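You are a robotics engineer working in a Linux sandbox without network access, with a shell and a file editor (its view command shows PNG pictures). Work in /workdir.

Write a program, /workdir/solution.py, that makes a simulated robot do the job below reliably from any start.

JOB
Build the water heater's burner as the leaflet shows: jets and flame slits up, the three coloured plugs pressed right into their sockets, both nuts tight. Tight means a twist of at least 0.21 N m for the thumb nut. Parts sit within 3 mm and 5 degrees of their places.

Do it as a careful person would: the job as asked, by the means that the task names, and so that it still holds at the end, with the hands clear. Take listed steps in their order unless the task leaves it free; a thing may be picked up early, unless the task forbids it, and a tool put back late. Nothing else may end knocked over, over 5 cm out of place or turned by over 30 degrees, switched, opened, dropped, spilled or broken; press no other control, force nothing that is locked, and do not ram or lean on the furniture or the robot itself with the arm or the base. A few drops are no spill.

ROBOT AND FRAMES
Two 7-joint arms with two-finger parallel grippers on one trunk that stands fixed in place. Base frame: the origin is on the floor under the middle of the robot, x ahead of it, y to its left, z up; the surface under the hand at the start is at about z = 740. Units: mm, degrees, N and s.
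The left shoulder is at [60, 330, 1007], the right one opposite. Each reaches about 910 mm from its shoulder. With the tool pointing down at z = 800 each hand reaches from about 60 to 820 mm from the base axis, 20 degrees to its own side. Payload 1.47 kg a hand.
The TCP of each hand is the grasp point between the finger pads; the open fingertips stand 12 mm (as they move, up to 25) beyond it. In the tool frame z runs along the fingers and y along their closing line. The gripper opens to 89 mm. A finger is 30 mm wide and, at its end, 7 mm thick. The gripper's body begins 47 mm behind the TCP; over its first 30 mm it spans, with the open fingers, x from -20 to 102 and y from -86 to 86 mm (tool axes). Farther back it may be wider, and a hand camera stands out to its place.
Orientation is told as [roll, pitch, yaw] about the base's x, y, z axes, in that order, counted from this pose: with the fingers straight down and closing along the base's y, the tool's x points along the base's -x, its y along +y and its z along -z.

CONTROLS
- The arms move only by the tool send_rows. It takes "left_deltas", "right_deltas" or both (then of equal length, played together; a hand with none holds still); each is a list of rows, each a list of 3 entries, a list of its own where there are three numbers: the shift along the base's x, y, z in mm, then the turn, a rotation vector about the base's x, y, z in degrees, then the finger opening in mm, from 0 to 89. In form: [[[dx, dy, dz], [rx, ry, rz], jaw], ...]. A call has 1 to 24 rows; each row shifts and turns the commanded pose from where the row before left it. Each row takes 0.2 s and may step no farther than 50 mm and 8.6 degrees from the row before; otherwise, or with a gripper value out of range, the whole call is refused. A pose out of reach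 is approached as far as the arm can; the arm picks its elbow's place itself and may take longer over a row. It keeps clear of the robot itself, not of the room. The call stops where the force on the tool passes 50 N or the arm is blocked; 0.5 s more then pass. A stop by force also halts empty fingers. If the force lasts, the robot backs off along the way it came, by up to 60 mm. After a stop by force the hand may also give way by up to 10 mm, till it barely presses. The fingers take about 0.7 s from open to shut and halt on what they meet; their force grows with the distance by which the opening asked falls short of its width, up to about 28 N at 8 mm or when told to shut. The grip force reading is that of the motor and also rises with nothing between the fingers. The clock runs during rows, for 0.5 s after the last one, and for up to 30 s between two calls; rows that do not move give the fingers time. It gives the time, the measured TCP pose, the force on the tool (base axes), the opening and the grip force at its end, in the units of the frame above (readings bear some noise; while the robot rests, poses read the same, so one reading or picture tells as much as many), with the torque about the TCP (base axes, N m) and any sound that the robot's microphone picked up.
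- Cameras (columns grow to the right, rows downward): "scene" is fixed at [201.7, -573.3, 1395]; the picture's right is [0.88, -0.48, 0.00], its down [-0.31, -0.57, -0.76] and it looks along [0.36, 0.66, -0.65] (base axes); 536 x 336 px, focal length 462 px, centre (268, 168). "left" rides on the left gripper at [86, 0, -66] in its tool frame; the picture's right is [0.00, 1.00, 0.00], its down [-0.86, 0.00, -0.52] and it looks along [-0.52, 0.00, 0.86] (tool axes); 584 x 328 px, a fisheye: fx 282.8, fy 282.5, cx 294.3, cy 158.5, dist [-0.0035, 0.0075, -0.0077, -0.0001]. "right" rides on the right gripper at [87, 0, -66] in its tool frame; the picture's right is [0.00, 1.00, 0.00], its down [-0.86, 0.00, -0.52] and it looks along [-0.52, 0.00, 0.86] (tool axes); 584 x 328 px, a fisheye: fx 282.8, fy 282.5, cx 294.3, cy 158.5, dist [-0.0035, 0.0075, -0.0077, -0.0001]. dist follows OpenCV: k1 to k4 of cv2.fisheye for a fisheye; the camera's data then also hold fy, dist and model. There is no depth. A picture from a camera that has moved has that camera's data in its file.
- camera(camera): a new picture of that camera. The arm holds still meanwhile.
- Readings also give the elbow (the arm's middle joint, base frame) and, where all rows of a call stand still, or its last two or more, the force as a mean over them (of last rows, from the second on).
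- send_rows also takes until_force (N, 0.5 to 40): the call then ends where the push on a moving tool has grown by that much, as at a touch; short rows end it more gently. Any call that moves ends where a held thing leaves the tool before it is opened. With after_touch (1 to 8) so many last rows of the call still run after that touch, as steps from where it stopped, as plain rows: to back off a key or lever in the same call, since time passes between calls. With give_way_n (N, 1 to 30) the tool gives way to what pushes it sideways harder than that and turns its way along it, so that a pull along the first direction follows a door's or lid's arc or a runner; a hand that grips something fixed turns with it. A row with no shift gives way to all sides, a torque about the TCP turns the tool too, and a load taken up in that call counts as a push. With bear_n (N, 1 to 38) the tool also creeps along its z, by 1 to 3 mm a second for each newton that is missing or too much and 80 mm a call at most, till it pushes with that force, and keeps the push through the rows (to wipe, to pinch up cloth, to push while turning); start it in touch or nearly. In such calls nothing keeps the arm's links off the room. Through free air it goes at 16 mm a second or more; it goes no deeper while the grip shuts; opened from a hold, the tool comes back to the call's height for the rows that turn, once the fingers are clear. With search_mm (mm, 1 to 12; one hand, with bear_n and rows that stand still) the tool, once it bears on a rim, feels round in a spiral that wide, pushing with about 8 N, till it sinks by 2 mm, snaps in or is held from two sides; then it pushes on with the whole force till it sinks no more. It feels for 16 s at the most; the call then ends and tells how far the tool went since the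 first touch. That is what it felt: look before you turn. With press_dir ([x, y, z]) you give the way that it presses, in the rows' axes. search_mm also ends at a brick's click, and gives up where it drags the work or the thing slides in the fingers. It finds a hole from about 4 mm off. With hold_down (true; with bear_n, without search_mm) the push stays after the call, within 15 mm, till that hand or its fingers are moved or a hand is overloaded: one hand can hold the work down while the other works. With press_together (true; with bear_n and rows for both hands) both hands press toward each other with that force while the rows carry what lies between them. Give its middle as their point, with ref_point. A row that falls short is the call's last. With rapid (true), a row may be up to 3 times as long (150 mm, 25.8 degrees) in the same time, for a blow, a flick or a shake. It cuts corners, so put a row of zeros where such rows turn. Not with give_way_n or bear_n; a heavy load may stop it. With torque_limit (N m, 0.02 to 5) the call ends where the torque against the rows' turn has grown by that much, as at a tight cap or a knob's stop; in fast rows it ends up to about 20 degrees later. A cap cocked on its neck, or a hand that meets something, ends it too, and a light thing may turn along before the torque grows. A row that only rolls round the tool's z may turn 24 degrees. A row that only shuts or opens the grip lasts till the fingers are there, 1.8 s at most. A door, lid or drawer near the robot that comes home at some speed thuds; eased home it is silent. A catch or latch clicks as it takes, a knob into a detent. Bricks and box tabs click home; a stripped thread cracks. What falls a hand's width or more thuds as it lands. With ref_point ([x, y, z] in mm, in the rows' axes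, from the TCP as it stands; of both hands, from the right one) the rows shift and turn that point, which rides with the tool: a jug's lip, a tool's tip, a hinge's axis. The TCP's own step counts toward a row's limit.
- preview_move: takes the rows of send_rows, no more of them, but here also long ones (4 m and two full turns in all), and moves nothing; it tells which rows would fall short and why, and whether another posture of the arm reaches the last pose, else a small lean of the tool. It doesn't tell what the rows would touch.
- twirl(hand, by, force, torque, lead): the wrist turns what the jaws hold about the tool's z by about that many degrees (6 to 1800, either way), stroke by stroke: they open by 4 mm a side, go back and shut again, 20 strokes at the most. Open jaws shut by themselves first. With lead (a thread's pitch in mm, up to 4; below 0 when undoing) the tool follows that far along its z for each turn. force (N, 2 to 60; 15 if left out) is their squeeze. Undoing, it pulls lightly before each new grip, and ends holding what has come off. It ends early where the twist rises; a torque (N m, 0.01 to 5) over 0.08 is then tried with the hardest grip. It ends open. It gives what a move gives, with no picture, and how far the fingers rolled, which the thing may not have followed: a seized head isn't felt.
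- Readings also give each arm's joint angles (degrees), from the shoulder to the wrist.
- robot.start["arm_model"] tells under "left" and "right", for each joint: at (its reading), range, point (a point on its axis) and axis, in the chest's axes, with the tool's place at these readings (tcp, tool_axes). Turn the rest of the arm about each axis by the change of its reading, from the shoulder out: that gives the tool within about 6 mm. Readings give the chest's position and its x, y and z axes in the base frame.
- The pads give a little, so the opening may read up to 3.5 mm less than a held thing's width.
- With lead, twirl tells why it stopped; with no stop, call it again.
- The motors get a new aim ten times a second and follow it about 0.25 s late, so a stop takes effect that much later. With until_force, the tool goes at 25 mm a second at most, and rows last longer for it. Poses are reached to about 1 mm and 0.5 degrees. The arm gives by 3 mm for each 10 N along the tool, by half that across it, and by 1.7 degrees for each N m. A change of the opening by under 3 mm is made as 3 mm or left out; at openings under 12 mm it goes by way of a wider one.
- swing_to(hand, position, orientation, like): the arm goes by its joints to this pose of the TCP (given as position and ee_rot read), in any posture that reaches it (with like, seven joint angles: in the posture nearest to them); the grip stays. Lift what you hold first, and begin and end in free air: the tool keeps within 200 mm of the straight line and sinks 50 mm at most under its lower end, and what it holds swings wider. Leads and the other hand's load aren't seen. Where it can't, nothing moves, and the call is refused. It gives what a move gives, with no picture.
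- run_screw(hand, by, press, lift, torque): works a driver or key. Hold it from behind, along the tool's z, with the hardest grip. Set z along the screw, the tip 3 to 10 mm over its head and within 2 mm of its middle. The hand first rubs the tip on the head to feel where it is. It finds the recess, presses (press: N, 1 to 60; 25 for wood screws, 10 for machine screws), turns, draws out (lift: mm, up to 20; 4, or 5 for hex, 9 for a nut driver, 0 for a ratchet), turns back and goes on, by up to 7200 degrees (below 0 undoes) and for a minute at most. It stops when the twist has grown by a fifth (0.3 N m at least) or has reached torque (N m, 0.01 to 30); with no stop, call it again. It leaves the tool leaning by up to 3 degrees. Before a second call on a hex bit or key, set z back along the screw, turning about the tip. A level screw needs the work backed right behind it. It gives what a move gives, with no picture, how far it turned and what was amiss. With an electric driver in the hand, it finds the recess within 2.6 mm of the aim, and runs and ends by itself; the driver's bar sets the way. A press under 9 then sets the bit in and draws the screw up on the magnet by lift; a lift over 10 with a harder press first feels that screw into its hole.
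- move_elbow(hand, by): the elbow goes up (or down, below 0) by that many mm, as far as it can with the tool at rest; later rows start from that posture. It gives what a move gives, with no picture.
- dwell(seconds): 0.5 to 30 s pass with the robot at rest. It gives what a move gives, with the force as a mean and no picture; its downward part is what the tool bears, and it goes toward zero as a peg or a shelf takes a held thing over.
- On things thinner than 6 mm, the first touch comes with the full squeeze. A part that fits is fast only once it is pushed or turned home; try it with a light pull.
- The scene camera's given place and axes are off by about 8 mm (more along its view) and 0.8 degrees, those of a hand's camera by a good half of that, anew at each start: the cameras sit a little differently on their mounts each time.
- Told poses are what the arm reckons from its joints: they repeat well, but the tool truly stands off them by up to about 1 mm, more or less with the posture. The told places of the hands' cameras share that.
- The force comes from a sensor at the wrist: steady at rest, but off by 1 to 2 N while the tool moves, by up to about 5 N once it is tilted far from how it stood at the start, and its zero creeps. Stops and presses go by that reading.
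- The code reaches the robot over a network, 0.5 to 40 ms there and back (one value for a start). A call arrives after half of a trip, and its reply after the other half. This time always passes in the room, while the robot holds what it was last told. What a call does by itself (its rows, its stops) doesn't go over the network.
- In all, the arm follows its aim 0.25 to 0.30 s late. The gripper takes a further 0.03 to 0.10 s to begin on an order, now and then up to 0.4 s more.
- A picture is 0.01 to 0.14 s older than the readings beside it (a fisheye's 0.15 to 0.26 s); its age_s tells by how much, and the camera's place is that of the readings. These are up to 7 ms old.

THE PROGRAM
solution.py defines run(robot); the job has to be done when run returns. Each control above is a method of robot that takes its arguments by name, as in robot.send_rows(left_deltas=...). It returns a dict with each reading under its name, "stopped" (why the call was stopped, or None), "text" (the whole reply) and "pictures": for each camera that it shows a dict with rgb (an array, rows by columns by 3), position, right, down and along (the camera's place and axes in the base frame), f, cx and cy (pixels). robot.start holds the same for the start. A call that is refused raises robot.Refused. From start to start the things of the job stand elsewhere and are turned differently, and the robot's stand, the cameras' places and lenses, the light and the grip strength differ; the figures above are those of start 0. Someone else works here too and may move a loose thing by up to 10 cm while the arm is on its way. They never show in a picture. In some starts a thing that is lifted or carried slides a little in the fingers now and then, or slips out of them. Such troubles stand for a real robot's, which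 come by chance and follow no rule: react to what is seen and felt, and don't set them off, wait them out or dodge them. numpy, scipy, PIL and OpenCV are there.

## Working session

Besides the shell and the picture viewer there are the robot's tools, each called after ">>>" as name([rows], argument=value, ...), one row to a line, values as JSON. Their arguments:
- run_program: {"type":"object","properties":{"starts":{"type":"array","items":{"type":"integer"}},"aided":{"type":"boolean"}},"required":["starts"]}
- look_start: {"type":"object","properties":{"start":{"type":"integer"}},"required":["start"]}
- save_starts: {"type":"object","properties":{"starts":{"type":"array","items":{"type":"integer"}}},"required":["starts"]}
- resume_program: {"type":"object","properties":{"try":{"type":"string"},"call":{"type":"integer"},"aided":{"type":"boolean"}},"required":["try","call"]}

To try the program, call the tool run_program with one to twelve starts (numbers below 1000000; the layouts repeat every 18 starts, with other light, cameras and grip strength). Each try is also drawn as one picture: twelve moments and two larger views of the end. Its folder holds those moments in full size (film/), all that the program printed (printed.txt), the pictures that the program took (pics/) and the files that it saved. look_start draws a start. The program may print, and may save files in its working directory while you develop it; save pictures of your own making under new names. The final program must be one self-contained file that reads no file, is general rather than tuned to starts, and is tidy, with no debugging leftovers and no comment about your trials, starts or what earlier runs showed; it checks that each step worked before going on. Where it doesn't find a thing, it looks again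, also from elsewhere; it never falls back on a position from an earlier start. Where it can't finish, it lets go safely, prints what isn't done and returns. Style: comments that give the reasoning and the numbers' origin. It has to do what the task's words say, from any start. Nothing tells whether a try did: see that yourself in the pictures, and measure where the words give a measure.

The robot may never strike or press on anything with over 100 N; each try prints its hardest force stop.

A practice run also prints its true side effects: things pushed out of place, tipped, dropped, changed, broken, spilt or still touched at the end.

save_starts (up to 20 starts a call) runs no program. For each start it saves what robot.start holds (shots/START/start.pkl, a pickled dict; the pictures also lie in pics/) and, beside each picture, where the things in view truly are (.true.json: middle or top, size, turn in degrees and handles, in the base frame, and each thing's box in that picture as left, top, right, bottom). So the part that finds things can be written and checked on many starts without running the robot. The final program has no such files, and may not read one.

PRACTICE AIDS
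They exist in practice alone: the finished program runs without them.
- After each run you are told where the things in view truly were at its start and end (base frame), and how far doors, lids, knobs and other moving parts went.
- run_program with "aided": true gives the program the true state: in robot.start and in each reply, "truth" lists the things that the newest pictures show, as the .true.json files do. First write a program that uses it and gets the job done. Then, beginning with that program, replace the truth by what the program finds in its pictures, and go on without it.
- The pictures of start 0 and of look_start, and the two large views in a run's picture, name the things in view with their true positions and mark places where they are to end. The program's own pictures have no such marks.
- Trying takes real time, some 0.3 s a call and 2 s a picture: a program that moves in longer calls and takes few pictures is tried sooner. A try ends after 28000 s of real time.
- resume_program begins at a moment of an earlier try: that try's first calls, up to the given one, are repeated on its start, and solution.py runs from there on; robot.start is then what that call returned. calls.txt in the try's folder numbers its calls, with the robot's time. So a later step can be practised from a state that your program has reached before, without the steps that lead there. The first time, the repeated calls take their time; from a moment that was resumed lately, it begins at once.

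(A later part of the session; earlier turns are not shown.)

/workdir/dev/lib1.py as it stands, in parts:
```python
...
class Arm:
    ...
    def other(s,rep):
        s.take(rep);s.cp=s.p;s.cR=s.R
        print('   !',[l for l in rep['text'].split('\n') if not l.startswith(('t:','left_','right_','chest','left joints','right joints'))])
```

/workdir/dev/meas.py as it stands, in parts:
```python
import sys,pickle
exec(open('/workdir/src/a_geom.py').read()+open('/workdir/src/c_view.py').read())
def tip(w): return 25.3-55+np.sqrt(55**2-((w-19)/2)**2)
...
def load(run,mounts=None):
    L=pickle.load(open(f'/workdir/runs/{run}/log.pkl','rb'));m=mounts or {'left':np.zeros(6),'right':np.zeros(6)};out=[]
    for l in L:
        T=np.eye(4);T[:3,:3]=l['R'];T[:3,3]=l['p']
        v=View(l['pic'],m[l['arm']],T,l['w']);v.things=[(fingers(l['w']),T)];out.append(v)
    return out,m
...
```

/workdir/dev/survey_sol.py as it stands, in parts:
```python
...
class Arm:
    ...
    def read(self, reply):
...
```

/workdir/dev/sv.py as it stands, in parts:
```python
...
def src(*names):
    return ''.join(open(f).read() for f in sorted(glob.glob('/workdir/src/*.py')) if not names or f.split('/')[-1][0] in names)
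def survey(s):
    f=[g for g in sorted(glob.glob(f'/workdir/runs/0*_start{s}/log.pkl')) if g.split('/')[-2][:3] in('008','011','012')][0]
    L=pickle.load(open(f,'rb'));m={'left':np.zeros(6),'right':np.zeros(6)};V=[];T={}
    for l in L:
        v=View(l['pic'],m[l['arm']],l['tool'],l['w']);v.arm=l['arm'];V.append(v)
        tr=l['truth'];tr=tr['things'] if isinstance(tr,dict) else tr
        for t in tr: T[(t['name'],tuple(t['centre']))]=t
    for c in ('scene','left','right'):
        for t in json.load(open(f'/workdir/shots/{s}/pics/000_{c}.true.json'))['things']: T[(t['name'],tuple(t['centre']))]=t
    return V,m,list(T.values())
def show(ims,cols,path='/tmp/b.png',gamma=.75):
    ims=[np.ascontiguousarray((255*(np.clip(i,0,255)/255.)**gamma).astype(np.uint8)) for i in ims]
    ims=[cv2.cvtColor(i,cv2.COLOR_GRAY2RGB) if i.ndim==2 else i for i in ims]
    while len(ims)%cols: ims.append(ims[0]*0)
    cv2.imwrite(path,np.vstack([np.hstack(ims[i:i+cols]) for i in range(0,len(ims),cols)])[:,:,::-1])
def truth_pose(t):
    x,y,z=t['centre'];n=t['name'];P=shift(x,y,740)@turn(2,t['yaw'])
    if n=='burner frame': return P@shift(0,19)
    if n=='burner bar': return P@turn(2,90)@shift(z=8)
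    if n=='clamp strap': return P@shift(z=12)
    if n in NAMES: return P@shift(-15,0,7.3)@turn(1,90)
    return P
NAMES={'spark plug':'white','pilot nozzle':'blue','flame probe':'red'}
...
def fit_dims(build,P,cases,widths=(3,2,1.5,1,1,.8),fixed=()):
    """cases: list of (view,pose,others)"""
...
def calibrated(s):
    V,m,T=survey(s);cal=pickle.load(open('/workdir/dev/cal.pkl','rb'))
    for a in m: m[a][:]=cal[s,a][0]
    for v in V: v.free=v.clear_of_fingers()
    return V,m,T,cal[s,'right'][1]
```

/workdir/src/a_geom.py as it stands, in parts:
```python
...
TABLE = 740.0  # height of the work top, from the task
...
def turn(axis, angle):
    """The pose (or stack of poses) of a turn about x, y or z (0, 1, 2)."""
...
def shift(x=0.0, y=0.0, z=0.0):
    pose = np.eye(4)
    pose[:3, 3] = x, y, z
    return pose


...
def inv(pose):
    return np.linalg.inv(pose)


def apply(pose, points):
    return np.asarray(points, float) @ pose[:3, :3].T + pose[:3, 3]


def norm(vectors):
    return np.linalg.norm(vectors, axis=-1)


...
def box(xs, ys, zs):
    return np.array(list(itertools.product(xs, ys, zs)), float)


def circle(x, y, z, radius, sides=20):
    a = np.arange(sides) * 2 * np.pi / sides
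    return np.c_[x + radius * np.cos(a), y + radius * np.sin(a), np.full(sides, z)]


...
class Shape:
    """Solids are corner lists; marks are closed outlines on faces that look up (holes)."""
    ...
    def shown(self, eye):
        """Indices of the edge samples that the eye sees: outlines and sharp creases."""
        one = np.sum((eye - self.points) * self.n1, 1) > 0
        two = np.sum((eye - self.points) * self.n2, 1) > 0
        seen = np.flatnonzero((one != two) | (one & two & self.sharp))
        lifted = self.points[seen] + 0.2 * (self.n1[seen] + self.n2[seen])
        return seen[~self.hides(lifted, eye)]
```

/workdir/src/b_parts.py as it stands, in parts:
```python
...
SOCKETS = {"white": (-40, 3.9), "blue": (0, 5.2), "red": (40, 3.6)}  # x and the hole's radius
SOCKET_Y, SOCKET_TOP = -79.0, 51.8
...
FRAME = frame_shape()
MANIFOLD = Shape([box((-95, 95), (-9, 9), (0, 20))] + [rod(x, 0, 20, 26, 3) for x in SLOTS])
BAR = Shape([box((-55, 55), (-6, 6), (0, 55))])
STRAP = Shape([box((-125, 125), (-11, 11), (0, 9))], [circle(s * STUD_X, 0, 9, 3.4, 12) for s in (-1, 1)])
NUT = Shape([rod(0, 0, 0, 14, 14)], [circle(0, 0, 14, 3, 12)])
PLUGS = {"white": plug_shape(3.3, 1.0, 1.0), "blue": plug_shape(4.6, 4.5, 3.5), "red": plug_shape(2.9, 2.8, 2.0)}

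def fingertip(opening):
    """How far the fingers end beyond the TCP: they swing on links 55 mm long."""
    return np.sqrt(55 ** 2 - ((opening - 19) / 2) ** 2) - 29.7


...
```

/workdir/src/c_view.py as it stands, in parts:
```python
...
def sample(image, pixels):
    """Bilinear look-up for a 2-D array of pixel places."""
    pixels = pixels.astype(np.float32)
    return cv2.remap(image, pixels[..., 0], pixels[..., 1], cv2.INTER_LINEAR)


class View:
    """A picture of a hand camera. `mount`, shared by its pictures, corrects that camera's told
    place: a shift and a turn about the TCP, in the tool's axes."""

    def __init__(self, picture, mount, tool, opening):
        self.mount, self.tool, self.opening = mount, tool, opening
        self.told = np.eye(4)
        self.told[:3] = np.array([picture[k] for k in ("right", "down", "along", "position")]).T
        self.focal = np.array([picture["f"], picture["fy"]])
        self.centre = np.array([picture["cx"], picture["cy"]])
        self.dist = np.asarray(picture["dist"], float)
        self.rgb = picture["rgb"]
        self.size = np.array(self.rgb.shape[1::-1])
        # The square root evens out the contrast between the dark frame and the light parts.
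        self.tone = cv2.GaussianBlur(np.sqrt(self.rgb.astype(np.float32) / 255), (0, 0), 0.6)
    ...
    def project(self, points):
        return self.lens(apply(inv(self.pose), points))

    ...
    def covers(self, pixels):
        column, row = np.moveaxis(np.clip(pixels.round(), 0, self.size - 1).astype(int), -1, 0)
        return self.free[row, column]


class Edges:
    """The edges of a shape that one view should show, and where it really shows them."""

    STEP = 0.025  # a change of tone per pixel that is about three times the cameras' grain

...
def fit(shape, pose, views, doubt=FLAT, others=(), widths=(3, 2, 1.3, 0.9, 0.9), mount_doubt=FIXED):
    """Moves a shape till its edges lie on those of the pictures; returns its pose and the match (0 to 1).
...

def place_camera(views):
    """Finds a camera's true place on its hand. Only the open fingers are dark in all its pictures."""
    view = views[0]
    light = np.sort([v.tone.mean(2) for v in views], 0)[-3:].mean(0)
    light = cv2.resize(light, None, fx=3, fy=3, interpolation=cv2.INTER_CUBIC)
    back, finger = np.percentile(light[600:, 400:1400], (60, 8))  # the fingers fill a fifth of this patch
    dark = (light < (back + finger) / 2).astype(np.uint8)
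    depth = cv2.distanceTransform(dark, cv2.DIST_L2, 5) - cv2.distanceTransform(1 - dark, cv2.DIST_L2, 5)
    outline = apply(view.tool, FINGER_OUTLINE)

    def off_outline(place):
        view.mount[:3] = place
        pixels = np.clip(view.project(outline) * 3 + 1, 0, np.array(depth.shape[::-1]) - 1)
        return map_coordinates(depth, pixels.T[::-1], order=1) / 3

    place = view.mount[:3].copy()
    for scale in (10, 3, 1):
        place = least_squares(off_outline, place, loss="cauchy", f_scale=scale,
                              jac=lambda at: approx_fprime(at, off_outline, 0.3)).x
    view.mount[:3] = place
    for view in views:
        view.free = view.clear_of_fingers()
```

View /tmp/b.png

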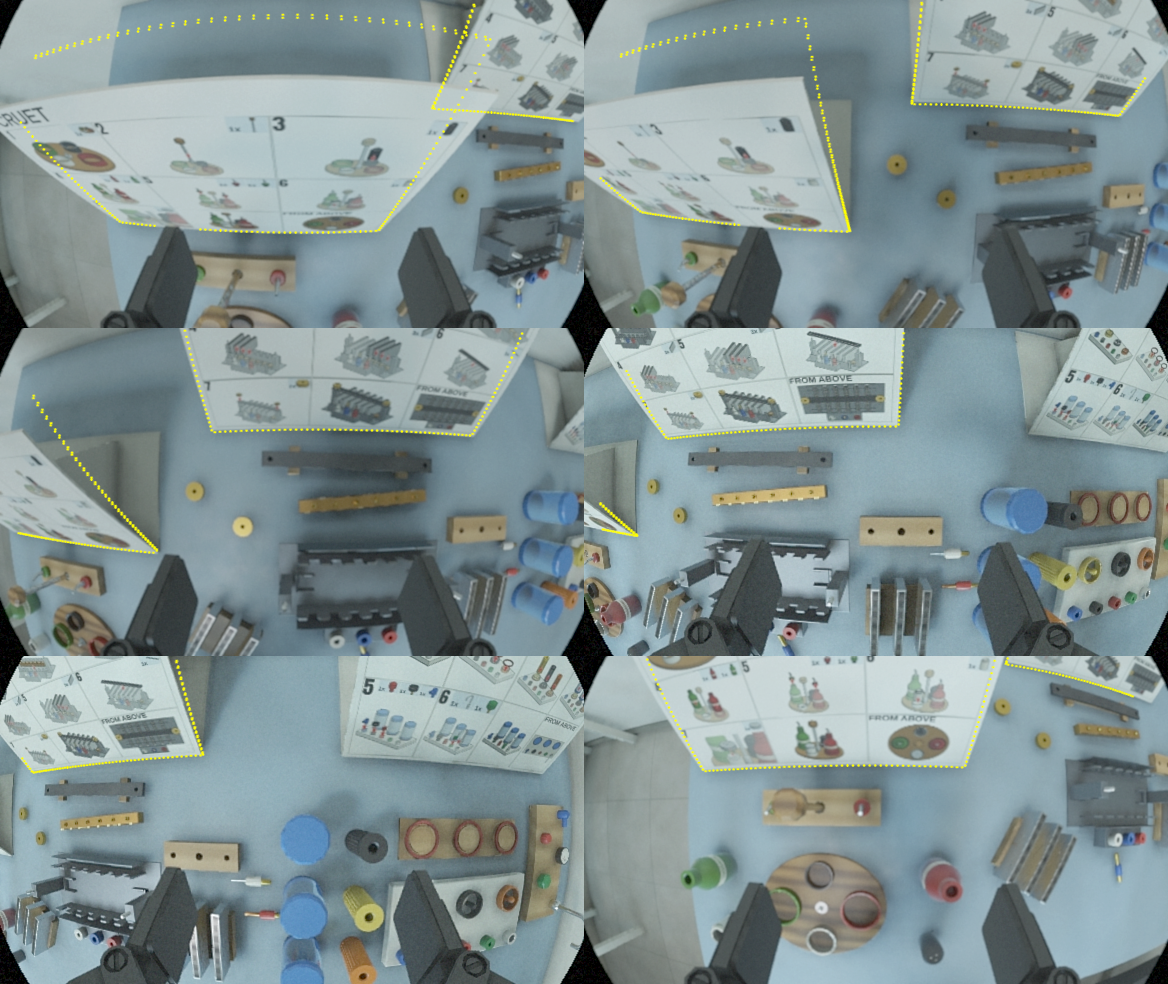

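```bash
cd /workdir && export OPENBLAS_NUM_THREADS=1 && cat > dev/leaf.py <<'E'
exec(open('dev/sv.py').read());exec(src('a','b','c'))
def build(P):
    return Shape([np.r_[box((-P['w'],P['w']),(P['f'],P['f']+2),(1,)),box((-P['w'],P['w']),(P['t'],P['t']+2),(P['h'],))]],step=8)
P=dict(w=210,f=-96,t=48,h=265)
C={s:calibrated(s) for s in (0,3,5,10,14)}
cases=[(v,truth_pose(t),()) for V,m,T,F in C.values() for t in T if 'leaflet' in t['name'] for v in V[:18]]
fit_dims(build,P,cases,widths=(10,8,5,3,2,1.5))
E
python3 dev/leaf.py; python3 - <<'E'
exec(open('/workdir/dev/sv.py').read());exec(src('a','b','c'))
from collections import Counter
c=Counter()
for s in range(18):
    V,m,T=survey(s)
    for t in T: c[(t['name'],tuple(t['size']))]+=1
    print(s,[(t['name'][:6],t['centre'][:2],t['yaw']) for t in T if 'leaflet' in t['name']])
for k,v in c.items(): print(k,v)
E
```

```text
{'w': 210.36, 'f': -96.56, 't': 53.38, 'h': 267.65} med 0.62
0 [('cruet ', [751.0, 525.0], -90.0), ('burner', [941.0, 10.0], -87.0)]
1 [('cruet ', [802.0, 475.0], -90.0), ('burner', [990.0, -55.0], -93.0)]
2 [('cruet ', [752.0, 475.0], -90.0), ('burner', [940.0, -54.0], -89.0)]
3 [('cruet ', [751.0, 575.0], -90.0), ('burner', [936.0, 92.0], -90.0)]
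4 [('cruet ', [752.0, 375.0], -90.0), ('burner', [946.0, -111.0], -89.0)]
5 [('cruet ', [702.0, 425.0], -90.0), ('burner', [885.0, -80.0], -93.0)]
6 [('cruet ', [701.0, 575.0], -90.0), ('burner', [882.0, 85.0], -90.0)]
7 [('cruet ', [701.0, 575.0], -90.0), ('burner', [895.0, 29.0], -88.0)]
8 [('cruet ', [702.0, 475.0], -90.0), ('burner', [875.0, -144.0], -89.0)]
9 [('cruet ', [752.0, 425.0], -90.0), ('burner', [939.0, -174.0], -88.0)]
10 [('cruet ', [752.0, 475.0], -90.0), ('burner', [944.0, -33.0], -89.0)]
11 [('cruet ', [702.0, 475.0], -90.0), ('burner', [893.0, -27.0], -88.0)]
12 [('cruet ', [702.0, 575.0], -90.0), ('burner', [880.0, 47.0], -90.0)]
13 [('cruet ', [702.0, 475.0], -90.0), ('burner', [893.0, -29.0], -92.0)]
14 [('cruet ', [702.0, 475.0], -90.0), ('burner', [896.0, -5.0], -89.0)]
15 [('cruet ', [701.0, 575.0], -90.0), ('burner', [889.0, 86.0], -93.0)]
16 [('cruet ', [702.0, 475.0], -90.0), ('burner', [895.0, 13.0], -90.0)]
17 [('cruet ', [702.0, 425.0], -90.0), ('burner', [890.0, -72.0], -91.0)]
('burner frame', (250.0, 152.0, 107.0)) 18
('jet manifold', (190.0, 18.0, 26.0)) 18
('burner bar', (12.0, 110.0, 55.0)) 108
('clamp strap', (250.0, 22.0, 9.0)) 18
('thumb nut', (28.0, 28.0, 14.0)) 36
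('pilot nozzle', (15.0, 15.0, 60.0)) 18
('spark plug', (15.0, 15.0, 60.0)) 18
('flame probe', (15.0, 15.0, 60.0)) 18
('pepper pot', (32.0, 32.0, 58.0)) 18
('vinegar bottle', (48.0, 48.0, 106.0)) 18
('slotted block', (96.0, 80.0, 22.0)) 36
('cruet handle', (32.0, 32.0, 162.0)) 18
('cruet leaflet', (420.0, 193.0, 265.0)) 18
('burner leaflet', (420.0, 193.0, 265.0)) 18
('strap rest', (176.0, 40.0, 12.0)) 18
('filter housing', (57.0, 57.0, 106.0)) 54
('resin cartridge', (36.0, 36.0, 95.0)) 17
('cruet stand', (190.0, 160.0, 32.0)) 11
('probe block', (116.0, 40.0, 23.0)) 18
('carbon cartridge', (36.0, 36.0, 95.0)) 5
('green pourer', (23.0, 23.0, 62.0)) 1
('red pourer', (23.0, 23.0, 62.0)) 6
```

```bash
cd /workdir && export OPENBLAS_NUM_THREADS=1 && python3 - <<'E'
import re
p='src/c_view.py';s=open(p).read()
s=s.replace('''class View:
    """A picture of a hand camera. `mount`, shared by its pictures, corrects that camera's told
    place: a shift and a turn about the TCP, in the tool's axes."""

    def __init__(self, picture, mount, tool, opening):
        self.mount, self.tool, self.opening = mount, tool, opening
''','''class Camera:
    """What is learned of a hand camera, for all its pictures."""

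    def __init__(self):
        self.mount = np.zeros(6)  # corrects its told place: a shift and a turn about the TCP, in tool axes
        self.table = np.ones(3)  # the table's colour as it sees it


class View:
    """A picture of a hand camera."""

    def __init__(self, picture, camera, tool, opening):
        self.camera, self.mount, self.tool, self.opening = camera, camera.mount, tool, opening
''')
s=s.replace('''        return self.free[row, column]
''','''        return self.free[row, column]

    def tint(self, rgb):
        """Red over green, blue over green and lightness, as logarithms and relative to the table."""
        red, green, blue = np.moveaxis(np.log((rgb + 2.0) / self.camera.table), -1, 0)
        return np.stack([red - green, blue - green, (red + green + blue) / 3], -1)
''')
s=s.replace('''def place_camera(views):
    """Finds a camera's true place on its hand. Only the open fingers are dark in all its pictures."""
    view = views[0]
''','''def place_camera(views):
    """Finds a camera's true place on its hand. Only the open fingers are dark in all its pictures."""
    view = views[0]
''')
s+='''

def balance_camera(views):
    """Finds the table's colour: the commonest one in the middle of the pictures."""
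    colours = np.concatenate([v.rgb[40:-40:6, 100:-100:6][v.free[40:-40:6, 100:-100:6]] for v in views]) + 2.0
    bluish = colours[:, 2] / colours[:, 0]  # the table is bluer than paper, wood and steel
    table = np.median(colours[bluish > np.median(bluish)], 0)
    for _ in range(5):
        ratio = np.log(colours / table)
        table = np.median(colours[(np.ptp(ratio, axis=1) < 0.1) & (abs(ratio[:, 1]) < 0.4)], 0)
    views[0].camera.table = table
'''
open(p,'w').write(s)
p='src/b_parts.py';s=open(p).read()
s=s.replace('''

def fingertip(''','''# A leaflet is a board that leans back from its foot; a stand fills the space behind it.
BOARD = Shape([np.r_[box((-210.5, 210.5), (0, 2), (1,)), box((-210.5, 210.5), (150, 152), (267,))]], step=8.0)
LEAFLET = Shape([np.r_[BOARD.corners, box((-210.5, 210.5), (195,), (0,))]], step=100.0)


def fingertip(''')
open(p,'w').write(s)
p='dev/sv.py';s=open(p).read()
s=s.replace("m={'left':np.zeros(6),'right':np.zeros(6)}","m={'left':Camera(),'right':Camera()}")
s=s.replace("m[a][:]=cal","m[a].mount[:]=cal")
s=s.replace("    return V,m,T,cal[s","    balance_camera(V[:9]);balance_camera(V[9:18])\n    return V,m,T,cal[s")
s=s.replace("    if n in NAMES: return P@","    if 'leaflet' in n: return P@shift(0,-96.5)\n    if n in NAMES: return P@")
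open(p,'w').write(s)
E
cat > src/d_find.py <<'E'


# ---------------------------------------------------------------------------------------------
# Finding things: outlines and colours are matched in a plan view, then checked in the pictures.
# ---------------------------------------------------------------------------------------------

# Middle and spread of each colour's tint (see View.tint), measured on the parts.
COLOURS = {"brass": ((0.35, -0.8, -0.2), (0.2, 0.25, 0.8)), "red": ((1.0, -0.13, -0.4), (0.3, 0.2, 0.6)),
           "blue": ((-0.27, 0.47, -0.4), (0.2, 0.17, 0.5)), "white": ((0.14, -0.1, 0.3), (0.09, 0.08, 0.3)),
           "dark": ((0.11, -0.05, -0.85), (0.1, 0.1, 0.4)), "table": ((0, 0, 0), (0.07, 0.06, 0.6))}


def likeness(tint, colour):
    middle, spread = COLOURS[colour]
    return np.exp(-0.5 * np.sum(((tint - middle) / spread) ** 2, -1))


class Kind:
    """A sort of thing. `rests` are the ways it can lie, each a pose over its spot on the table and
    the height of the outline that it shows from above. `paint` gives points of known colour;
    `period` is the turn after which it looks the same."""

    def __init__(self, name, shape, rests, paint, period):
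        self.name, self.shape, self.rests, self.paint, self.period = name, shape, rests, paint, period


def dots(a, b, count=9):
    return np.linspace(a, b, count)


def plug_kind(colour):
    paint = {colour: dots((0, 0, 4), (0, 0, 18)), "brass": dots((0, 0, -12), (0, 0, -3))}
    return Kind(colour + " plug", PLUGS[colour], [(shift(-15, 0, 7.3) @ turn(1, 90), 7.3)], paint, 360)


LEAFLETS = Kind("leaflet", BOARD, [(shift(), 1)], {
    "white": dots((-200, 4, 6), (200, 4, 6), 40),
    "table": np.r_[dots((-200, -8, 0), (200, -8, 0), 40), box((-230, -220, 220, 230), (0, 5, 10), (0,))]}, 360)
FRAMES = Kind("frame", FRAME, [(shift(), 49)], {
    colour: circle(x, SOCKET_Y, SOCKET_TOP, 8, 8) for colour, (x, _) in SOCKETS.items()}, 360)
MANIFOLDS = Kind("manifold", MANIFOLD, [(shift(), 20)], {"brass": dots((-90, 0, 20), (90, 0, 20), 40)}, 180)
BARS = Kind("bar", BAR, [(shift(z=8), 63), (shift(), 55)], {}, 180)  # in its block, or on the table
STRAPS = Kind("strap", STRAP, [(shift(z=12), 21), (shift(), 9)], {"dark": dots((-105, 0, 9), (105, 0, 9), 40)}, 180)
NUTS = Kind("nut", NUT, [(shift(), 14)], {"brass": circle(0, 0, 14, 9)}, 1)
PLUG_KINDS = {colour: plug_kind(colour) for colour in SOCKETS}

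CELL = 2.0  # of a plan view; a pixel covers 1.5 mm from the survey's height
TOP = np.array([[250, -760], [980, 760]])  # the stretch of table that the hands and their cameras cover


def plan_view(views, height, colours, area):
    """What the views agree on at one height: layers of edge direction and of each colour."""
    grid = np.stack(np.meshgrid(*map(np.arange, *area, (CELL, CELL)), [height], indexing="ij"), -1)[:, :, 0]
    layers = np.zeros(grid.shape[:2] + (2 + len(colours),), np.float32)
    total = np.full(grid.shape[:2], 0.02, np.float32)
    for view in views:
        eye = view.pose[:3, 3]
        reach = (eye[2] - height) * 1.3
        patch = tuple(slice(*np.clip((eye[i] + np.array([-reach, reach]) - area[0][i]) // CELL, 0, None).astype(int))
                      for i in (0, 1))
        if min(grid[patch].shape) < 3:
            continue
        pixels = view.project(grid[patch])
        # Steep views count most: they look past the neighbours.
        weight = view.covers(pixels) * np.exp(-3 * (norm(grid[patch][..., :2] - eye[:2]) / reach) ** 2)
        tone = sample(view.tone, pixels)
        gx, gy = np.gradient(tone, axis=(0, 1))
        xx, yy, xy = np.sum(gx * gx, -1), np.sum(gy * gy, -1), np.sum(gx * gy, -1)
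        tint = view.tint(255 * tone ** 2)
        strength = xx + yy + Edges.STEP ** 2
        layers[patch] += weight[..., None] * np.dstack(
            [(xx - yy) / strength, 2 * xy / strength] + [likeness(tint, colour) for colour in colours])
        total[patch] += weight
    return layers / total[..., None]


def likely_spots(kind, rest, level, views, area, count):
    """The best places of a thing in the plan view, as (score, pose)."""
    layers = plan_view(views, TABLE + level, list(kind.paint), area)
    index = kind.shape.shown(apply(inv(rest), [0, 0, 5000]))
    index = index[abs(apply(rest, kind.shape.points[index])[:, 2] - level) < 8]
    best = np.full(layers.shape[:2], -1, np.float32)
    yaws = np.zeros_like(best)
    radius = norm(apply(rest, kind.shape.corners)[:, :2]).max()
    half = int(radius / CELL) + 2
    for yaw in np.arange(0, kind.period, min(np.degrees(2 * CELL / radius), 10)):
        pose = turn(2, yaw) @ rest
        tx, ty = (kind.shape.tangents[index] @ pose[:2, :3].T).T
        share = kind.shape.lengths[index] / np.sum(kind.shape.lengths[index] * (tx ** 2 + ty ** 2))
        marks = [(kind.shape.points[index], share * value) for value in (ty ** 2 - tx ** 2, -2 * tx * ty)]
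        marks += [(points, 0.7 / len(points) / len(kind.paint)) for points in kind.paint.values()]
        score = 0
        for layer, (points, value) in enumerate(marks):
            kernel = np.zeros((2 * half + 1,) * 2, np.float32)
            np.add.at(kernel, tuple((apply(pose, points)[:, :2] / CELL + half).round().astype(int).T), value)
            score = score + cv2.filter2D(layers[..., layer], -1, kernel, borderType=cv2.BORDER_CONSTANT)
        yaws[score > best], best = yaw, np.maximum(best, score)
    peaks = np.argwhere(best == cv2.dilate(best, np.ones((9, 9), np.uint8)))
    peaks = peaks[np.argsort(-best[tuple(peaks.T)])[:count]]
    return [(best[i, j], shift(*(area[0] + CELL * np.array([i, j])), TABLE) @ turn(2, yaws[i, j]) @ rest)
            for i, j in peaks]
E
cat > dev/t_find.py <<'E'
exec(open('dev/sv.py').read());exec(src('a','b','c','d'))
K={'burner frame':FRAMES,'jet manifold':MANIFOLDS,'burner bar':BARS,'clamp strap':STRAPS,'thumb nut':NUTS,'leaflet':LEAFLETS}
for n,c in NAMES.items(): K[n]=PLUG_KINDS[c]
for s in map(int,sys.argv[1:]):
    V,m,T,F=calibrated(s);V=V[:18];print(s,m['left'].table,m['right'].table)
    for n,k in K.items():
        t0=time.time();tr=[truth_pose(t) for t in T if n in t['name']]
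        C=likely_spots(k,*k.rests[0],V,TOP,len(tr)+3)
        o=[]
        for sc,P in C:
            d=min((norm(P[:3,3]-Q[:3,3]),) for Q in tr)[0];o.append('%.2f(%d)'%(sc,d))
        print('  ',n.ljust(13),'%.1fs'%(time.time()-t0),*o)
E
python3 dev/t_find.py 0 10
```

```text
0 [103. 130. 144.] [107. 129. 139.]
   burner frame  16.3s 1.03(1) 0.50(573) 0.50(591) 0.45(683)
   jet manifold  3.7s 1.21(1) 0.99(31) 0.98(29) 0.90(61)
   burner bar    1.8s 0.70(2) 0.67(2) 0.66(1) 0.66(1) 0.65(2) 0.63(3) 0.61(311) 0.56(15) 0.55(427)
   clamp strap   5.0s 1.29(1) 0.65(623) 0.65(634) 0.62(301)
   thumb nut     1.0s 1.35(1) 1.29(2) 0.68(71) 0.66(236) 0.61(108)
   leaflet       30.8s 1.43(3) 1.39(1) 1.31(28) 1.30(35) 1.13(248)
   spark plug    3.2s 0.91(28) 0.74(128) 0.73(571) 0.73(583)
   pilot nozzle  3.3s 0.98(1) 0.69(97) 0.60(362) 0.60(312)
   flame probe   3.1s 0.94(2) 0.70(99) 0.60(237) 0.60(281)
10 [ 92. 119. 132.] [103. 136. 149.]
   burner frame  15.3s 1.09(0) 0.56(158) 0.51(172) 0.47(196)
   jet manifold  3.0s 1.16(0) 0.51(548) 0.50(534) 0.45(148)
   burner bar    1.4s 0.74(0) 0.72(3) 0.69(1) 0.68(2) 0.66(3) 0.64(3) 0.63(331) 0.58(325) 0.58(331)
   clamp strap   4.2s 1.26(0) 0.72(638) 0.67(221) 0.67(128)
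   thumb nut     0.7s 1.38(0) 1.25(1) 0.68(258) 0.64(97) 0.60(604)
   leaflet       27.3s 1.42(1) 1.41(3) 1.19(652) 1.19(605) 1.19(615)
   spark plug    3.0s 0.88(30) 0.77(236) 0.74(334) 0.74(263)
   pilot nozzle  3.2s 1.01(1) 0.60(279) 0.58(285) 0.58(282)
   flame probe   3.0s 0.79(2) 0.74(319) 0.62(58) 0.58(324)
```

```bash
cd /workdir && export OPENBLAS_NUM_THREADS=1 && python3 - <<'E'
p='src/d_find.py';s=open(p).read()
i=s.index('def likely_spots')
s=s[:i]+'''def likely_spots(kind, rest, level, views, area, count):
    """The best places of a thing in the plan view, as (score, pose)."""
    radius = norm(apply(rest, kind.shape.corners)[:, :2]).max()
    coarse = 1 if radius < 70 else 2  # big things need less detail
    layers = plan_view(views, TABLE + level, list(kind.paint), area)
    layers = cv2.blur(layers, (2 * coarse - 1,) * 2)[::coarse, ::coarse]
    cell, half = CELL * coarse, int(radius / CELL / coarse) + 2
    index = kind.shape.shown(apply(inv(rest), [0, 0, 5000]))
    index = index[abs(apply(rest, kind.shape.points[index])[:, 2] - level) < 8]
    best = np.full(layers.shape[:2], -1, np.float32)
    yaws = np.zeros_like(best)
    for yaw in np.arange(*kind.yaws, min(np.degrees(1.5 * cell / radius), 10)):
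        pose = turn(2, yaw) @ rest
        tx, ty = (kind.shape.tangents[index] @ pose[:2, :3].T).T
        share = kind.shape.lengths[index] / np.sum(kind.shape.lengths[index] * (tx ** 2 + ty ** 2))
        marks = [(kind.shape.points[index], share * value) for value in (ty ** 2 - tx ** 2, -2 * tx * ty)]
        marks += [(points, 0.7 / len(points) / len(kind.paint)) for points in kind.paint.values()]
        score = 0
        for layer, (points, value) in enumerate(marks):
            kernel = np.zeros((2 * half + 1,) * 2, np.float32)
            np.add.at(kernel, tuple((apply(pose, points)[:, :2] / cell + half).round().astype(int).T), value)
            score = score + cv2.filter2D(layers[..., layer], -1, kernel, borderType=cv2.BORDER_CONSTANT)
        yaws[score > best], best = yaw, np.maximum(best, score)
    peaks = np.argwhere(best == cv2.dilate(best, np.ones((9, 9), np.uint8)))
    peaks = peaks[np.argsort(-best[tuple(peaks.T)])[:count]]
    return [(best[i, j], shift(*(area[0] + cell * np.array([i, j])), TABLE) @ turn(2, yaws[i, j]) @ rest)
            for i, j in peaks]


def nearest(views, pose, count):
    return sorted(views, key=lambda view: norm(view.pose[:3, 3] - pose[:3, 3])
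                  + 1000 * ~view.covers(view.project(pose[:3, 3])))[:count]


def flat_doubt(pose, distance=4.0, angle=4.0):
    """The doubt, in its own axes, of a thing that lies on something level."""
    upright = abs(pose[2, :3]).round()
    return np.r_[distance * (1 - upright), angle * upright]
'''
s=s.replace('''`period` is the turn after which it looks the same."""

    def __init__(self, name, shape, rests, paint, period):
        self.name, self.shape, self.rests, self.paint, self.period = name, shape, rests, paint, period''','''`yaws` is the range of turns in which it looks different."""

    def __init__(self, name, shape, rests, paint, yaws=(0, 180)):
        self.name, self.shape, self.rests, self.paint, self.yaws = name, shape, rests, paint, yaws''')
s=s.replace("paint, 360)","paint, (0, 360))").replace("(0,))]}, 360)","(0,))]}, (-105, -75))").replace("items()}, 360)","items()}, (0, 360))").replace(", 180)  #",")  #").replace("}, 180)","})").replace("}, 1)","}, (0, 1))")
open(p,'w').write(s)
E
cat > dev/t_find.py <<'E'
exec(open('dev/sv.py').read());exec(src('a','b','c','d'))
K={'burner frame':FRAMES,'jet manifold':MANIFOLDS,'burner bar':BARS,'clamp strap':STRAPS,'thumb nut':NUTS,'leaflet':LEAFLETS}
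for n,c in NAMES.items(): K[n]=PLUG_KINDS[c]
R={}
for s in map(int,sys.argv[2:]):
    V,m,T,F=calibrated(s);V=V[:18]
    for n,k in K.items():
        t0=time.time();tr=[truth_pose(t) for t in T if n in t['name']]
        C=likely_spots(k,*k.rests[0],V,TOP,2*len(tr)+3)
        c=[0,0,15] if n in NAMES else [0,0,0]
        for sc,P in C:
            P,mt=fit(k.shape,P,nearest(V,P,5),flat_doubt(P),widths=(2,1.5,1,1))
            d=min(norm(apply(P,c)-apply(Q,c)) for Q in tr)
            R.setdefault(n,[]).append((s,sc,mt,d))
pickle.dump(R,open(sys.argv[1],'wb'))
E
time (python3 dev/t_find.py /tmp/r0.pkl 0 1 2 3 4 5 6 7 8 & python3 dev/t_find.py /tmp/r1.pkl 9 10 11 12 13 14 15 16 17; wait)
cat > /tmp/ev.py <<'E'
import pickle,numpy as np
np.set_printoptions(precision=2,suppress=True,linewidth=200)
A,B=[pickle.load(open(f'/tmp/r{i}.pkl','rb')) for i in (0,1)]
for n in A:
    r=np.array(A[n]+B[n]);g=r[r[:,3]<4];b=r[r[:,3]>70];mid=r[(r[:,3]>=4)&(r[:,3]<=70)]
    print(n,len(g),'err',np.percentile(g[:,3],(50,100)),'good sc',np.percentile(g[:,1],(0,10,50)),'mt',np.percentile(g[:,2],(0,10,50)),'prod',np.sort(g[:,1]*g[:,2])[:3],'| bad sc',np.percentile(b[:,1],(90,100)),'mt',np.percentile(b[:,2],(90,100)),'prod',np.sort(b[:,1]*b[:,2])[-3:],'mid',np.sort(mid[:,1]*mid[:,2])[-3:])
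E
python3 /tmp/ev.py
```

```text
burner frame 18 err [1.43 2.55] good sc [0.79 0.82 0.85] mt [0.49 0.51 0.58] prod [0.41 0.43 0.43] | bad sc [0.48 0.52] mt [0.23 0.27] prod [0.11 0.11 0.11] mid []
jet manifold 18 err [1.02 3.2 ] good sc [1.03 1.04 1.08] mt [0.55 0.57 0.6 ] prod [0.58 0.59 0.62] | bad sc [0.48 0.54] mt [0.4  0.44] prod [0.2  0.21 0.23] mid []
burner bar 107 err [1.16 3.36] good sc [0.58 0.63 0.69] mt [0.37 0.46 0.59] prod [0.25 0.26 0.28] | bad sc [0.66 0.74] mt [0.43 0.56] prod [0.36 0.37 0.37] mid [0.33 0.35 0.36]
clamp strap 18 err [1.23 2.94] good sc [0.96 1.01 1.07] mt [0.51 0.55 0.61] prod [0.54 0.55 0.56] | bad sc [0.7  0.75] mt [0.38 0.44] prod [0.28 0.29 0.31] mid [0.14]
thumb nut 36 err [0.99 1.97] good sc [1.21 1.26 1.34] mt [0.51 0.6  0.66] prod [0.64 0.7  0.77] | bad sc [0.68 0.72] mt [0.33 0.4 ] prod [0.22 0.23 0.24] mid [0.19]
leaflet 26 err [1.07 2.61] good sc [1.11 1.14 1.22] mt [0.5  0.58 0.64] prod [0.57 0.65 0.66] | bad sc [1.03 1.2 ] mt [0.45 0.71] prod [0.61 0.78 0.83] mid [0.62 0.63 0.72]
spark plug 17 err [1.58 3.29] good sc [0.78 0.83 0.89] mt [0.51 0.53 0.59] prod [0.4  0.44 0.45] | bad sc [0.75 0.78] mt [0.43 0.65] prod [0.48 0.48 0.48] mid [0.42]
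pilot nozzle 18 err [1.39 2.85] good sc [0.88 0.91 1.  ] mt [0.6  0.62 0.66] prod [0.54 0.57 0.58] | bad sc [0.68 0.76] mt [0.59 0.65] prod [0.43 0.44 0.5 ] mid [0.36]
flame probe 18 err [1.8  3.24] good sc [0.79 0.88 0.95] mt [0.57 0.6  0.67] prod [0.47 0.5  0.53] | bad sc [0.72 0.79] mt [0.61 0.63] prod [0.46 0.46 0.48] mid [0.19 0.39 0.49]
real	3m54.190s
user	7m42.406s
sys	0m0.889s
```

```bash
cd /workdir && export OPENBLAS_NUM_THREADS=1 && python3 - <<'E'
p='src/d_find.py';s=open(p).read()
s+='''

class Thing:
    def __init__(self, kind, pose):
        self.kind, self.shape, self.pose = kind, kind.shape, pose

    def footprint(self):
        return cv2.convexHull(apply(self.pose, self.shape.corners)[:, :2].astype(np.float32))

    def overlaps(self, other):
        """Whether the two would have to stand in the same place."""
        a, b = self.footprint(), other.footprint()
        return cv2.intersectConvexConvex(a, b)[0] > 0.25 * min(cv2.contourArea(a), cv2.contourArea(b))


def colour_match(kind, pose, views):
    """How well the pictures show all of a thing's colours where they should be (0 to 1)."""
    product = 1.0
    for colour, points in kind.paint.items():
        pixels = [view.project(apply(pose, points)) for view in views]
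        alike = [likeness(view.tint(sample(view.rgb, at[None])[0]), colour) * view.covers(at)
                 for view, at in zip(views, pixels)]
        product *= np.percentile(alike, 70, axis=0).mean()  # some views are blocked or dazzled
    return product ** (1 / len(kind.paint))


def find(kind, count, views, known=(), area=TOP):
    """Up to `count` things of a kind that are not among the known ones, the surest first."""
    found = []
    for rest, level in kind.rests:
        tried = []
        for score, pose in likely_spots(kind, rest, level, views, area, 30 * count):
            if len(tried) < 2 * count + 3 and not any(Thing(kind, pose).overlaps(t) for t in [*known, *found]):
                close = nearest(views, pose, 5)
                pose, match = fit(kind.shape, pose, close, flat_doubt(pose), widths=(2, 1.5, 1))
                tried.append(Thing(kind, pose))
                tried[-1].belief = score * match * colour_match(kind, pose, close)
                tried[-1].dbg = score, match, colour_match(kind, pose, close)
        for thing in sorted(tried, key=lambda t: -t.belief):
            if thing.belief > 0.0 and not any(thing.overlaps(other) for other in found):
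                found.append(thing)
        if len(found) >= count:
            break
    return found
'''
s=s.replace('''"table": ((0, 0, 0), (0.07, 0.06, 0.6))}''','''"table": ((0, 0, 0), (0.08, 0.06, 0.7)),
           "steel": ((0.16, -0.11, -0.4), (0.08, 0.06, 0.9))}''')
s=s.replace('''    paint = {colour: dots((0, 0, 4), (0, 0, 18)), "brass": dots((0, 0, -12), (0, 0, -3))}
''','''    paint = {colour: dots((0, 0, 4), (0, 0, 18)), "brass": dots((0, 0, -12), (0, 0, -4)),
             "table": box((0,), (-10, 10), (-14, -8, 30, 36, 42))}
''')
s=s.replace('''(shift(), 55)], {})  # in its block, or on the table''','''(shift(), 55)], {"steel": box(range(-50, 51, 5), (-4, 4), (55,))})''')
open(p,'w').write(s)
E
cat > dev/t_find.py <<'E'
exec(open('dev/sv.py').read());exec(src('a','b','c','d'))
K={'burner frame':FRAMES,'clamp strap':STRAPS,'jet manifold':MANIFOLDS,'thumb nut':NUTS,'leaflet':LEAFLETS,'burner bar':BARS}
for n,c in NAMES.items(): K[n]=PLUG_KINDS[c]
R={}
for s in map(int,sys.argv[2:]):
    V,m,T,F=calibrated(s);V=V[:18];known=[]
    for n,k in K.items():
        t0=time.time();tr=[truth_pose(t) for t in T if n in t['name']];cnt=len(tr)+(n=='leaflet')
        C=find(k,cnt,V,known)
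        if n!='leaflet': known+=C[:cnt]
        c=[0,0,15] if n in NAMES else [0,0,0]
        for t in C:
            d=min(norm(apply(t.pose,c)-apply(Q,c)) for Q in tr)
            R.setdefault(n,[]).append((s,t.belief,*t.dbg,d,*t.pose[:2,3]))
pickle.dump(R,open(sys.argv[1],'wb'))
E
time (python3 dev/t_find.py /tmp/r0.pkl 0 1 2 3 4 5 6 7 8 & python3 dev/t_find.py /tmp/r1.pkl 9 10 11 12 13 14 15 16 17; wait)
cat > /tmp/ev.py <<'E'
import pickle,numpy as np
np.set_printoptions(precision=2,suppress=True,linewidth=200)
A,B=[pickle.load(open(f'/tmp/r{i}.pkl','rb')) for i in (0,1)]
for n in A:
    r=np.array(A[n]+B[n]);g=r[r[:,5]<5];b=r[r[:,5]>=5]
    g=g[np.argsort(g[:,1])];b=b[np.argsort(-b[:,1])]
    print(n,len(g),'median',np.median(g[:,1]).round(2),'low',g[0],g[1,:2]);print('    bad',b[0],b[1],b[2,:2])
r=np.array(A['leaflet']+B['leaflet']);print(r[r[:,1]>.25][:,[0,1,5,6,7]].round(2).tolist())
E
python3 /tmp/ev.py
```

```text
burner frame 18 median 0.37 low [ 15.     0.25   0.85   0.6    0.48   1.16 573.09  49.29] [6.   0.25]
    bad [   3.      0.01    0.47    0.19    0.06  599.03  634.18 -539.85] [  13.      0.01    0.38    0.2     0.06  589.88  582.09 -632.5 ] [0. 0.]
clamp strap 18 median 0.6 low [  6.     0.47   0.96   0.57   0.87   0.78 740.34 105.42] [7.  0.5]
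    bad [   9.      0.18    0.71    0.44    0.59   91.56  699.76 -115.23] [  7.     0.14   0.6    0.38   0.62 151.83 842.13 -52.59] [1.   0.12]
jet manifold 18 median 0.53 low [  6.     0.44   1.04   0.57   0.74   0.98 685.14  46.48] [15.    0.45]
    bad [  12.      0.1     0.54    0.43    0.43  802.31  607.85 -744.88] [   3.      0.07    0.44    0.44    0.37  797.24  658.22 -744.  ] [15.    0.07]
thumb nut 36 median 0.69 low [ 10.     0.5    1.25   0.52   0.78   1.94 755.76 197.22] [4.   0.52]
    bad [   1.      0.15    0.59    0.38    0.7   655.43  673.39 -596.23] [   7.      0.14    0.72    0.23    0.84  628.49  579.83 -372.99] [13.    0.14]
leaflet 27 median 0.7 low [   9.      0.46    1.11    0.56    0.73    4.51  846.24 -174.76] [13.    0.48]
    bad [   6.      0.65    1.22    0.69    0.78  648.67  797.96 -563.55] [  1.     0.61   1.22   0.59   0.85  11.57 894.46 -61.49] [7.   0.58]
burner bar 108 median 0.52 low [   4.      0.27    1.17    0.35    0.66    0.93  596.93 -372.06] [13.    0.32]
    bad [   4.      0.42    1.16    0.49    0.72  329.94  901.94 -248.46] [   2.      0.38    1.09    0.53    0.66  397.97  895.56 -191.58] [3.   0.38]
spark plug 17 median 0.46 low [   8.      0.33    0.81    0.5     0.83    1.37  680.13 -201.9 ] [11.    0.36]
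    bad [ 15.     0.05   0.76   0.4    0.17 216.32 794.52  68.67] [  7.     0.05   0.75   0.42   0.15 794.18 608.52 581.53] [4.   0.05]
pilot nozzle 18 median 0.55 low [  13.      0.41    0.94    0.65    0.67    2.05  686.11 -239.31] [9.   0.46]
    bad [   4.      0.03    0.53    0.34    0.17   45.13  739.64 -302.13] [  0.     0.03   0.58   0.39   0.13 455.29 775.58  73.11] [11.    0.03]
flame probe 18 median 0.52 low [  10.      0.36    0.78    0.63    0.75    1.82  611.86 -359.49] [7.  0.4]
    bad [   6.      0.05    0.54    0.29    0.3   396.66  702.55 -596.74] [  4.     0.05   0.52   0.36   0.24 732.11 467.66 287.09] [0.   0.04]
[[0.0, 0.7, 1.29, 654.47, 526.29], [0.0, 0.52, 10.87, 844.85, -5.92], [0.0, 0.25, 557.97, 846.49, -553.02], [1.0, 0.72, 1.87, 703.97, 476.07], [1.0, 0.61, 11.57, 894.46, -61.49], [2.0, 0.81, 1.55, 843.7, -57.22], [2.0, 0.65, 0.48, 655.02, 474.97], [3.0, 0.62, 2.2, 841.31, 93.25], [3.0, 0.38, 20.71, 657.32, 554.49], [3.0, 0.36, 658.74, 851.04, -566.64], [4.0, 0.71, 2.11, 850.52, -110.82], [4.0, 0.6, 0.48, 655.81, 374.64], [5.0, 0.79, 0.53, 788.12, -75.07], [5.0, 0.63, 0.53, 604.97, 424.95], [6.0, 0.79, 0.36, 785.15, 84.97], [6.0, 0.65, 648.67, 797.96, -563.55], [6.0, 0.45, 17.83, 605.35, 557.19], [7.0, 0.75, 0.56, 798.75, 26.16], [7.0, 0.58, 589.06, 795.04, -563.42], [7.0, 0.36, 19.33, 606.16, 555.75], [8.0, 0.53, 0.69, 778.58, -146.37], [8.0, 0.46, 7.72, 606.48, 482.66], [9.0, 0.46, 4.51, 846.24, -174.76], [9.0, 0.4, 8.96, 657.7, 433.68], [10.0, 0.67, 2.19, 849.55, -35.51], [10.0, 0.64, 1.12, 656.51, 474.5], [11.0, 0.81, 0.84, 796.03, -31.03], [11.0, 0.57, 2.59, 603.32, 476.4], [12.0, 0.72, 0.67, 783.82, 47.59], [12.0, 0.47, 612.64, 799.7, -565.43], [12.0, 0.4, 15.99, 606.37, 559.03], [13.0, 0.55, 0.34, 605.51, 475.34], [13.0, 0.48, 2.01, 798.26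, -26.71], [14.0, 0.94, 1.62, 798.16, -5.79], [14.0, 0.7, 0.37, 605.13, 475.03], [14.0, 0.32, 657.79, 795.89, -664.46], [15.0, 0.87, 0.98, 793.19, 90.25], [15.0, 0.48, 17.34, 605.56, 557.69], [15.0, 0.35, 656.87, 798.41, -565.8], [16.0, 0.74, 1.43, 605.12, 476.38], [16.0, 0.73, 1.14, 799.03, 14.01], [17.0, 0.86, 1.33, 792.62, -69.34], [17.0, 0.65, 1.96, 603.62, 425.54]]
real	4m13.781s
user	8m19.081s
sys	0m0.879s
```

```bash
cd /workdir && export OPENBLAS_NUM_THREADS=1 && python3 - <<'E'
exec(open('dev/sv.py').read());exec(src('a','b','c','d'))
ims=[]
for s in (12,0,3,13,16):
    V,m,T,F=calibrated(s)
    for t in T:
        if t['name'] in NAMES:
            if s==12: print(t)
            P=shift(*t['centre']);v=nearest(V[:18],P,1)[0];p=v.project(P[:3,3]).round().astype(int)
            im=np.pad(v.rgb,((60,60),(60,60),(0,0)))[p[1]:p[1]+120,p[0]:p[0]+120]
            ims.append(cv2.resize(im,None,fx=2.5,fy=2.5,interpolation=cv2.INTER_CUBIC))
show(ims,6)
E
```

```text
{'name': 'pilot nozzle', 'centre': [384.0, -27.0, 747.0], 'size': [15.0, 15.0, 60.0], 'yaw': -46.0, 'tilt': 90, 'foot_top_z': [740.0, 755.0], 'box': [337, 2, 385, 46]}
{'name': 'spark plug', 'centre': [757.0, -92.0, 748.0], 'size': [15.0, 15.0, 60.0], 'yaw': 159.0, 'tilt': 103, 'foot_top_z': [734.0, 763.0], 'box': [297, 236, 306, 264]}
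{'name': 'flame probe', 'centre': [714.0, -210.0, 747.0], 'size': [15.0, 15.0, 60.0], 'yaw': 31.0, 'tilt': 90, 'foot_top_z': [740.0, 755.0], 'box': [221, 221, 245, 244]}
```

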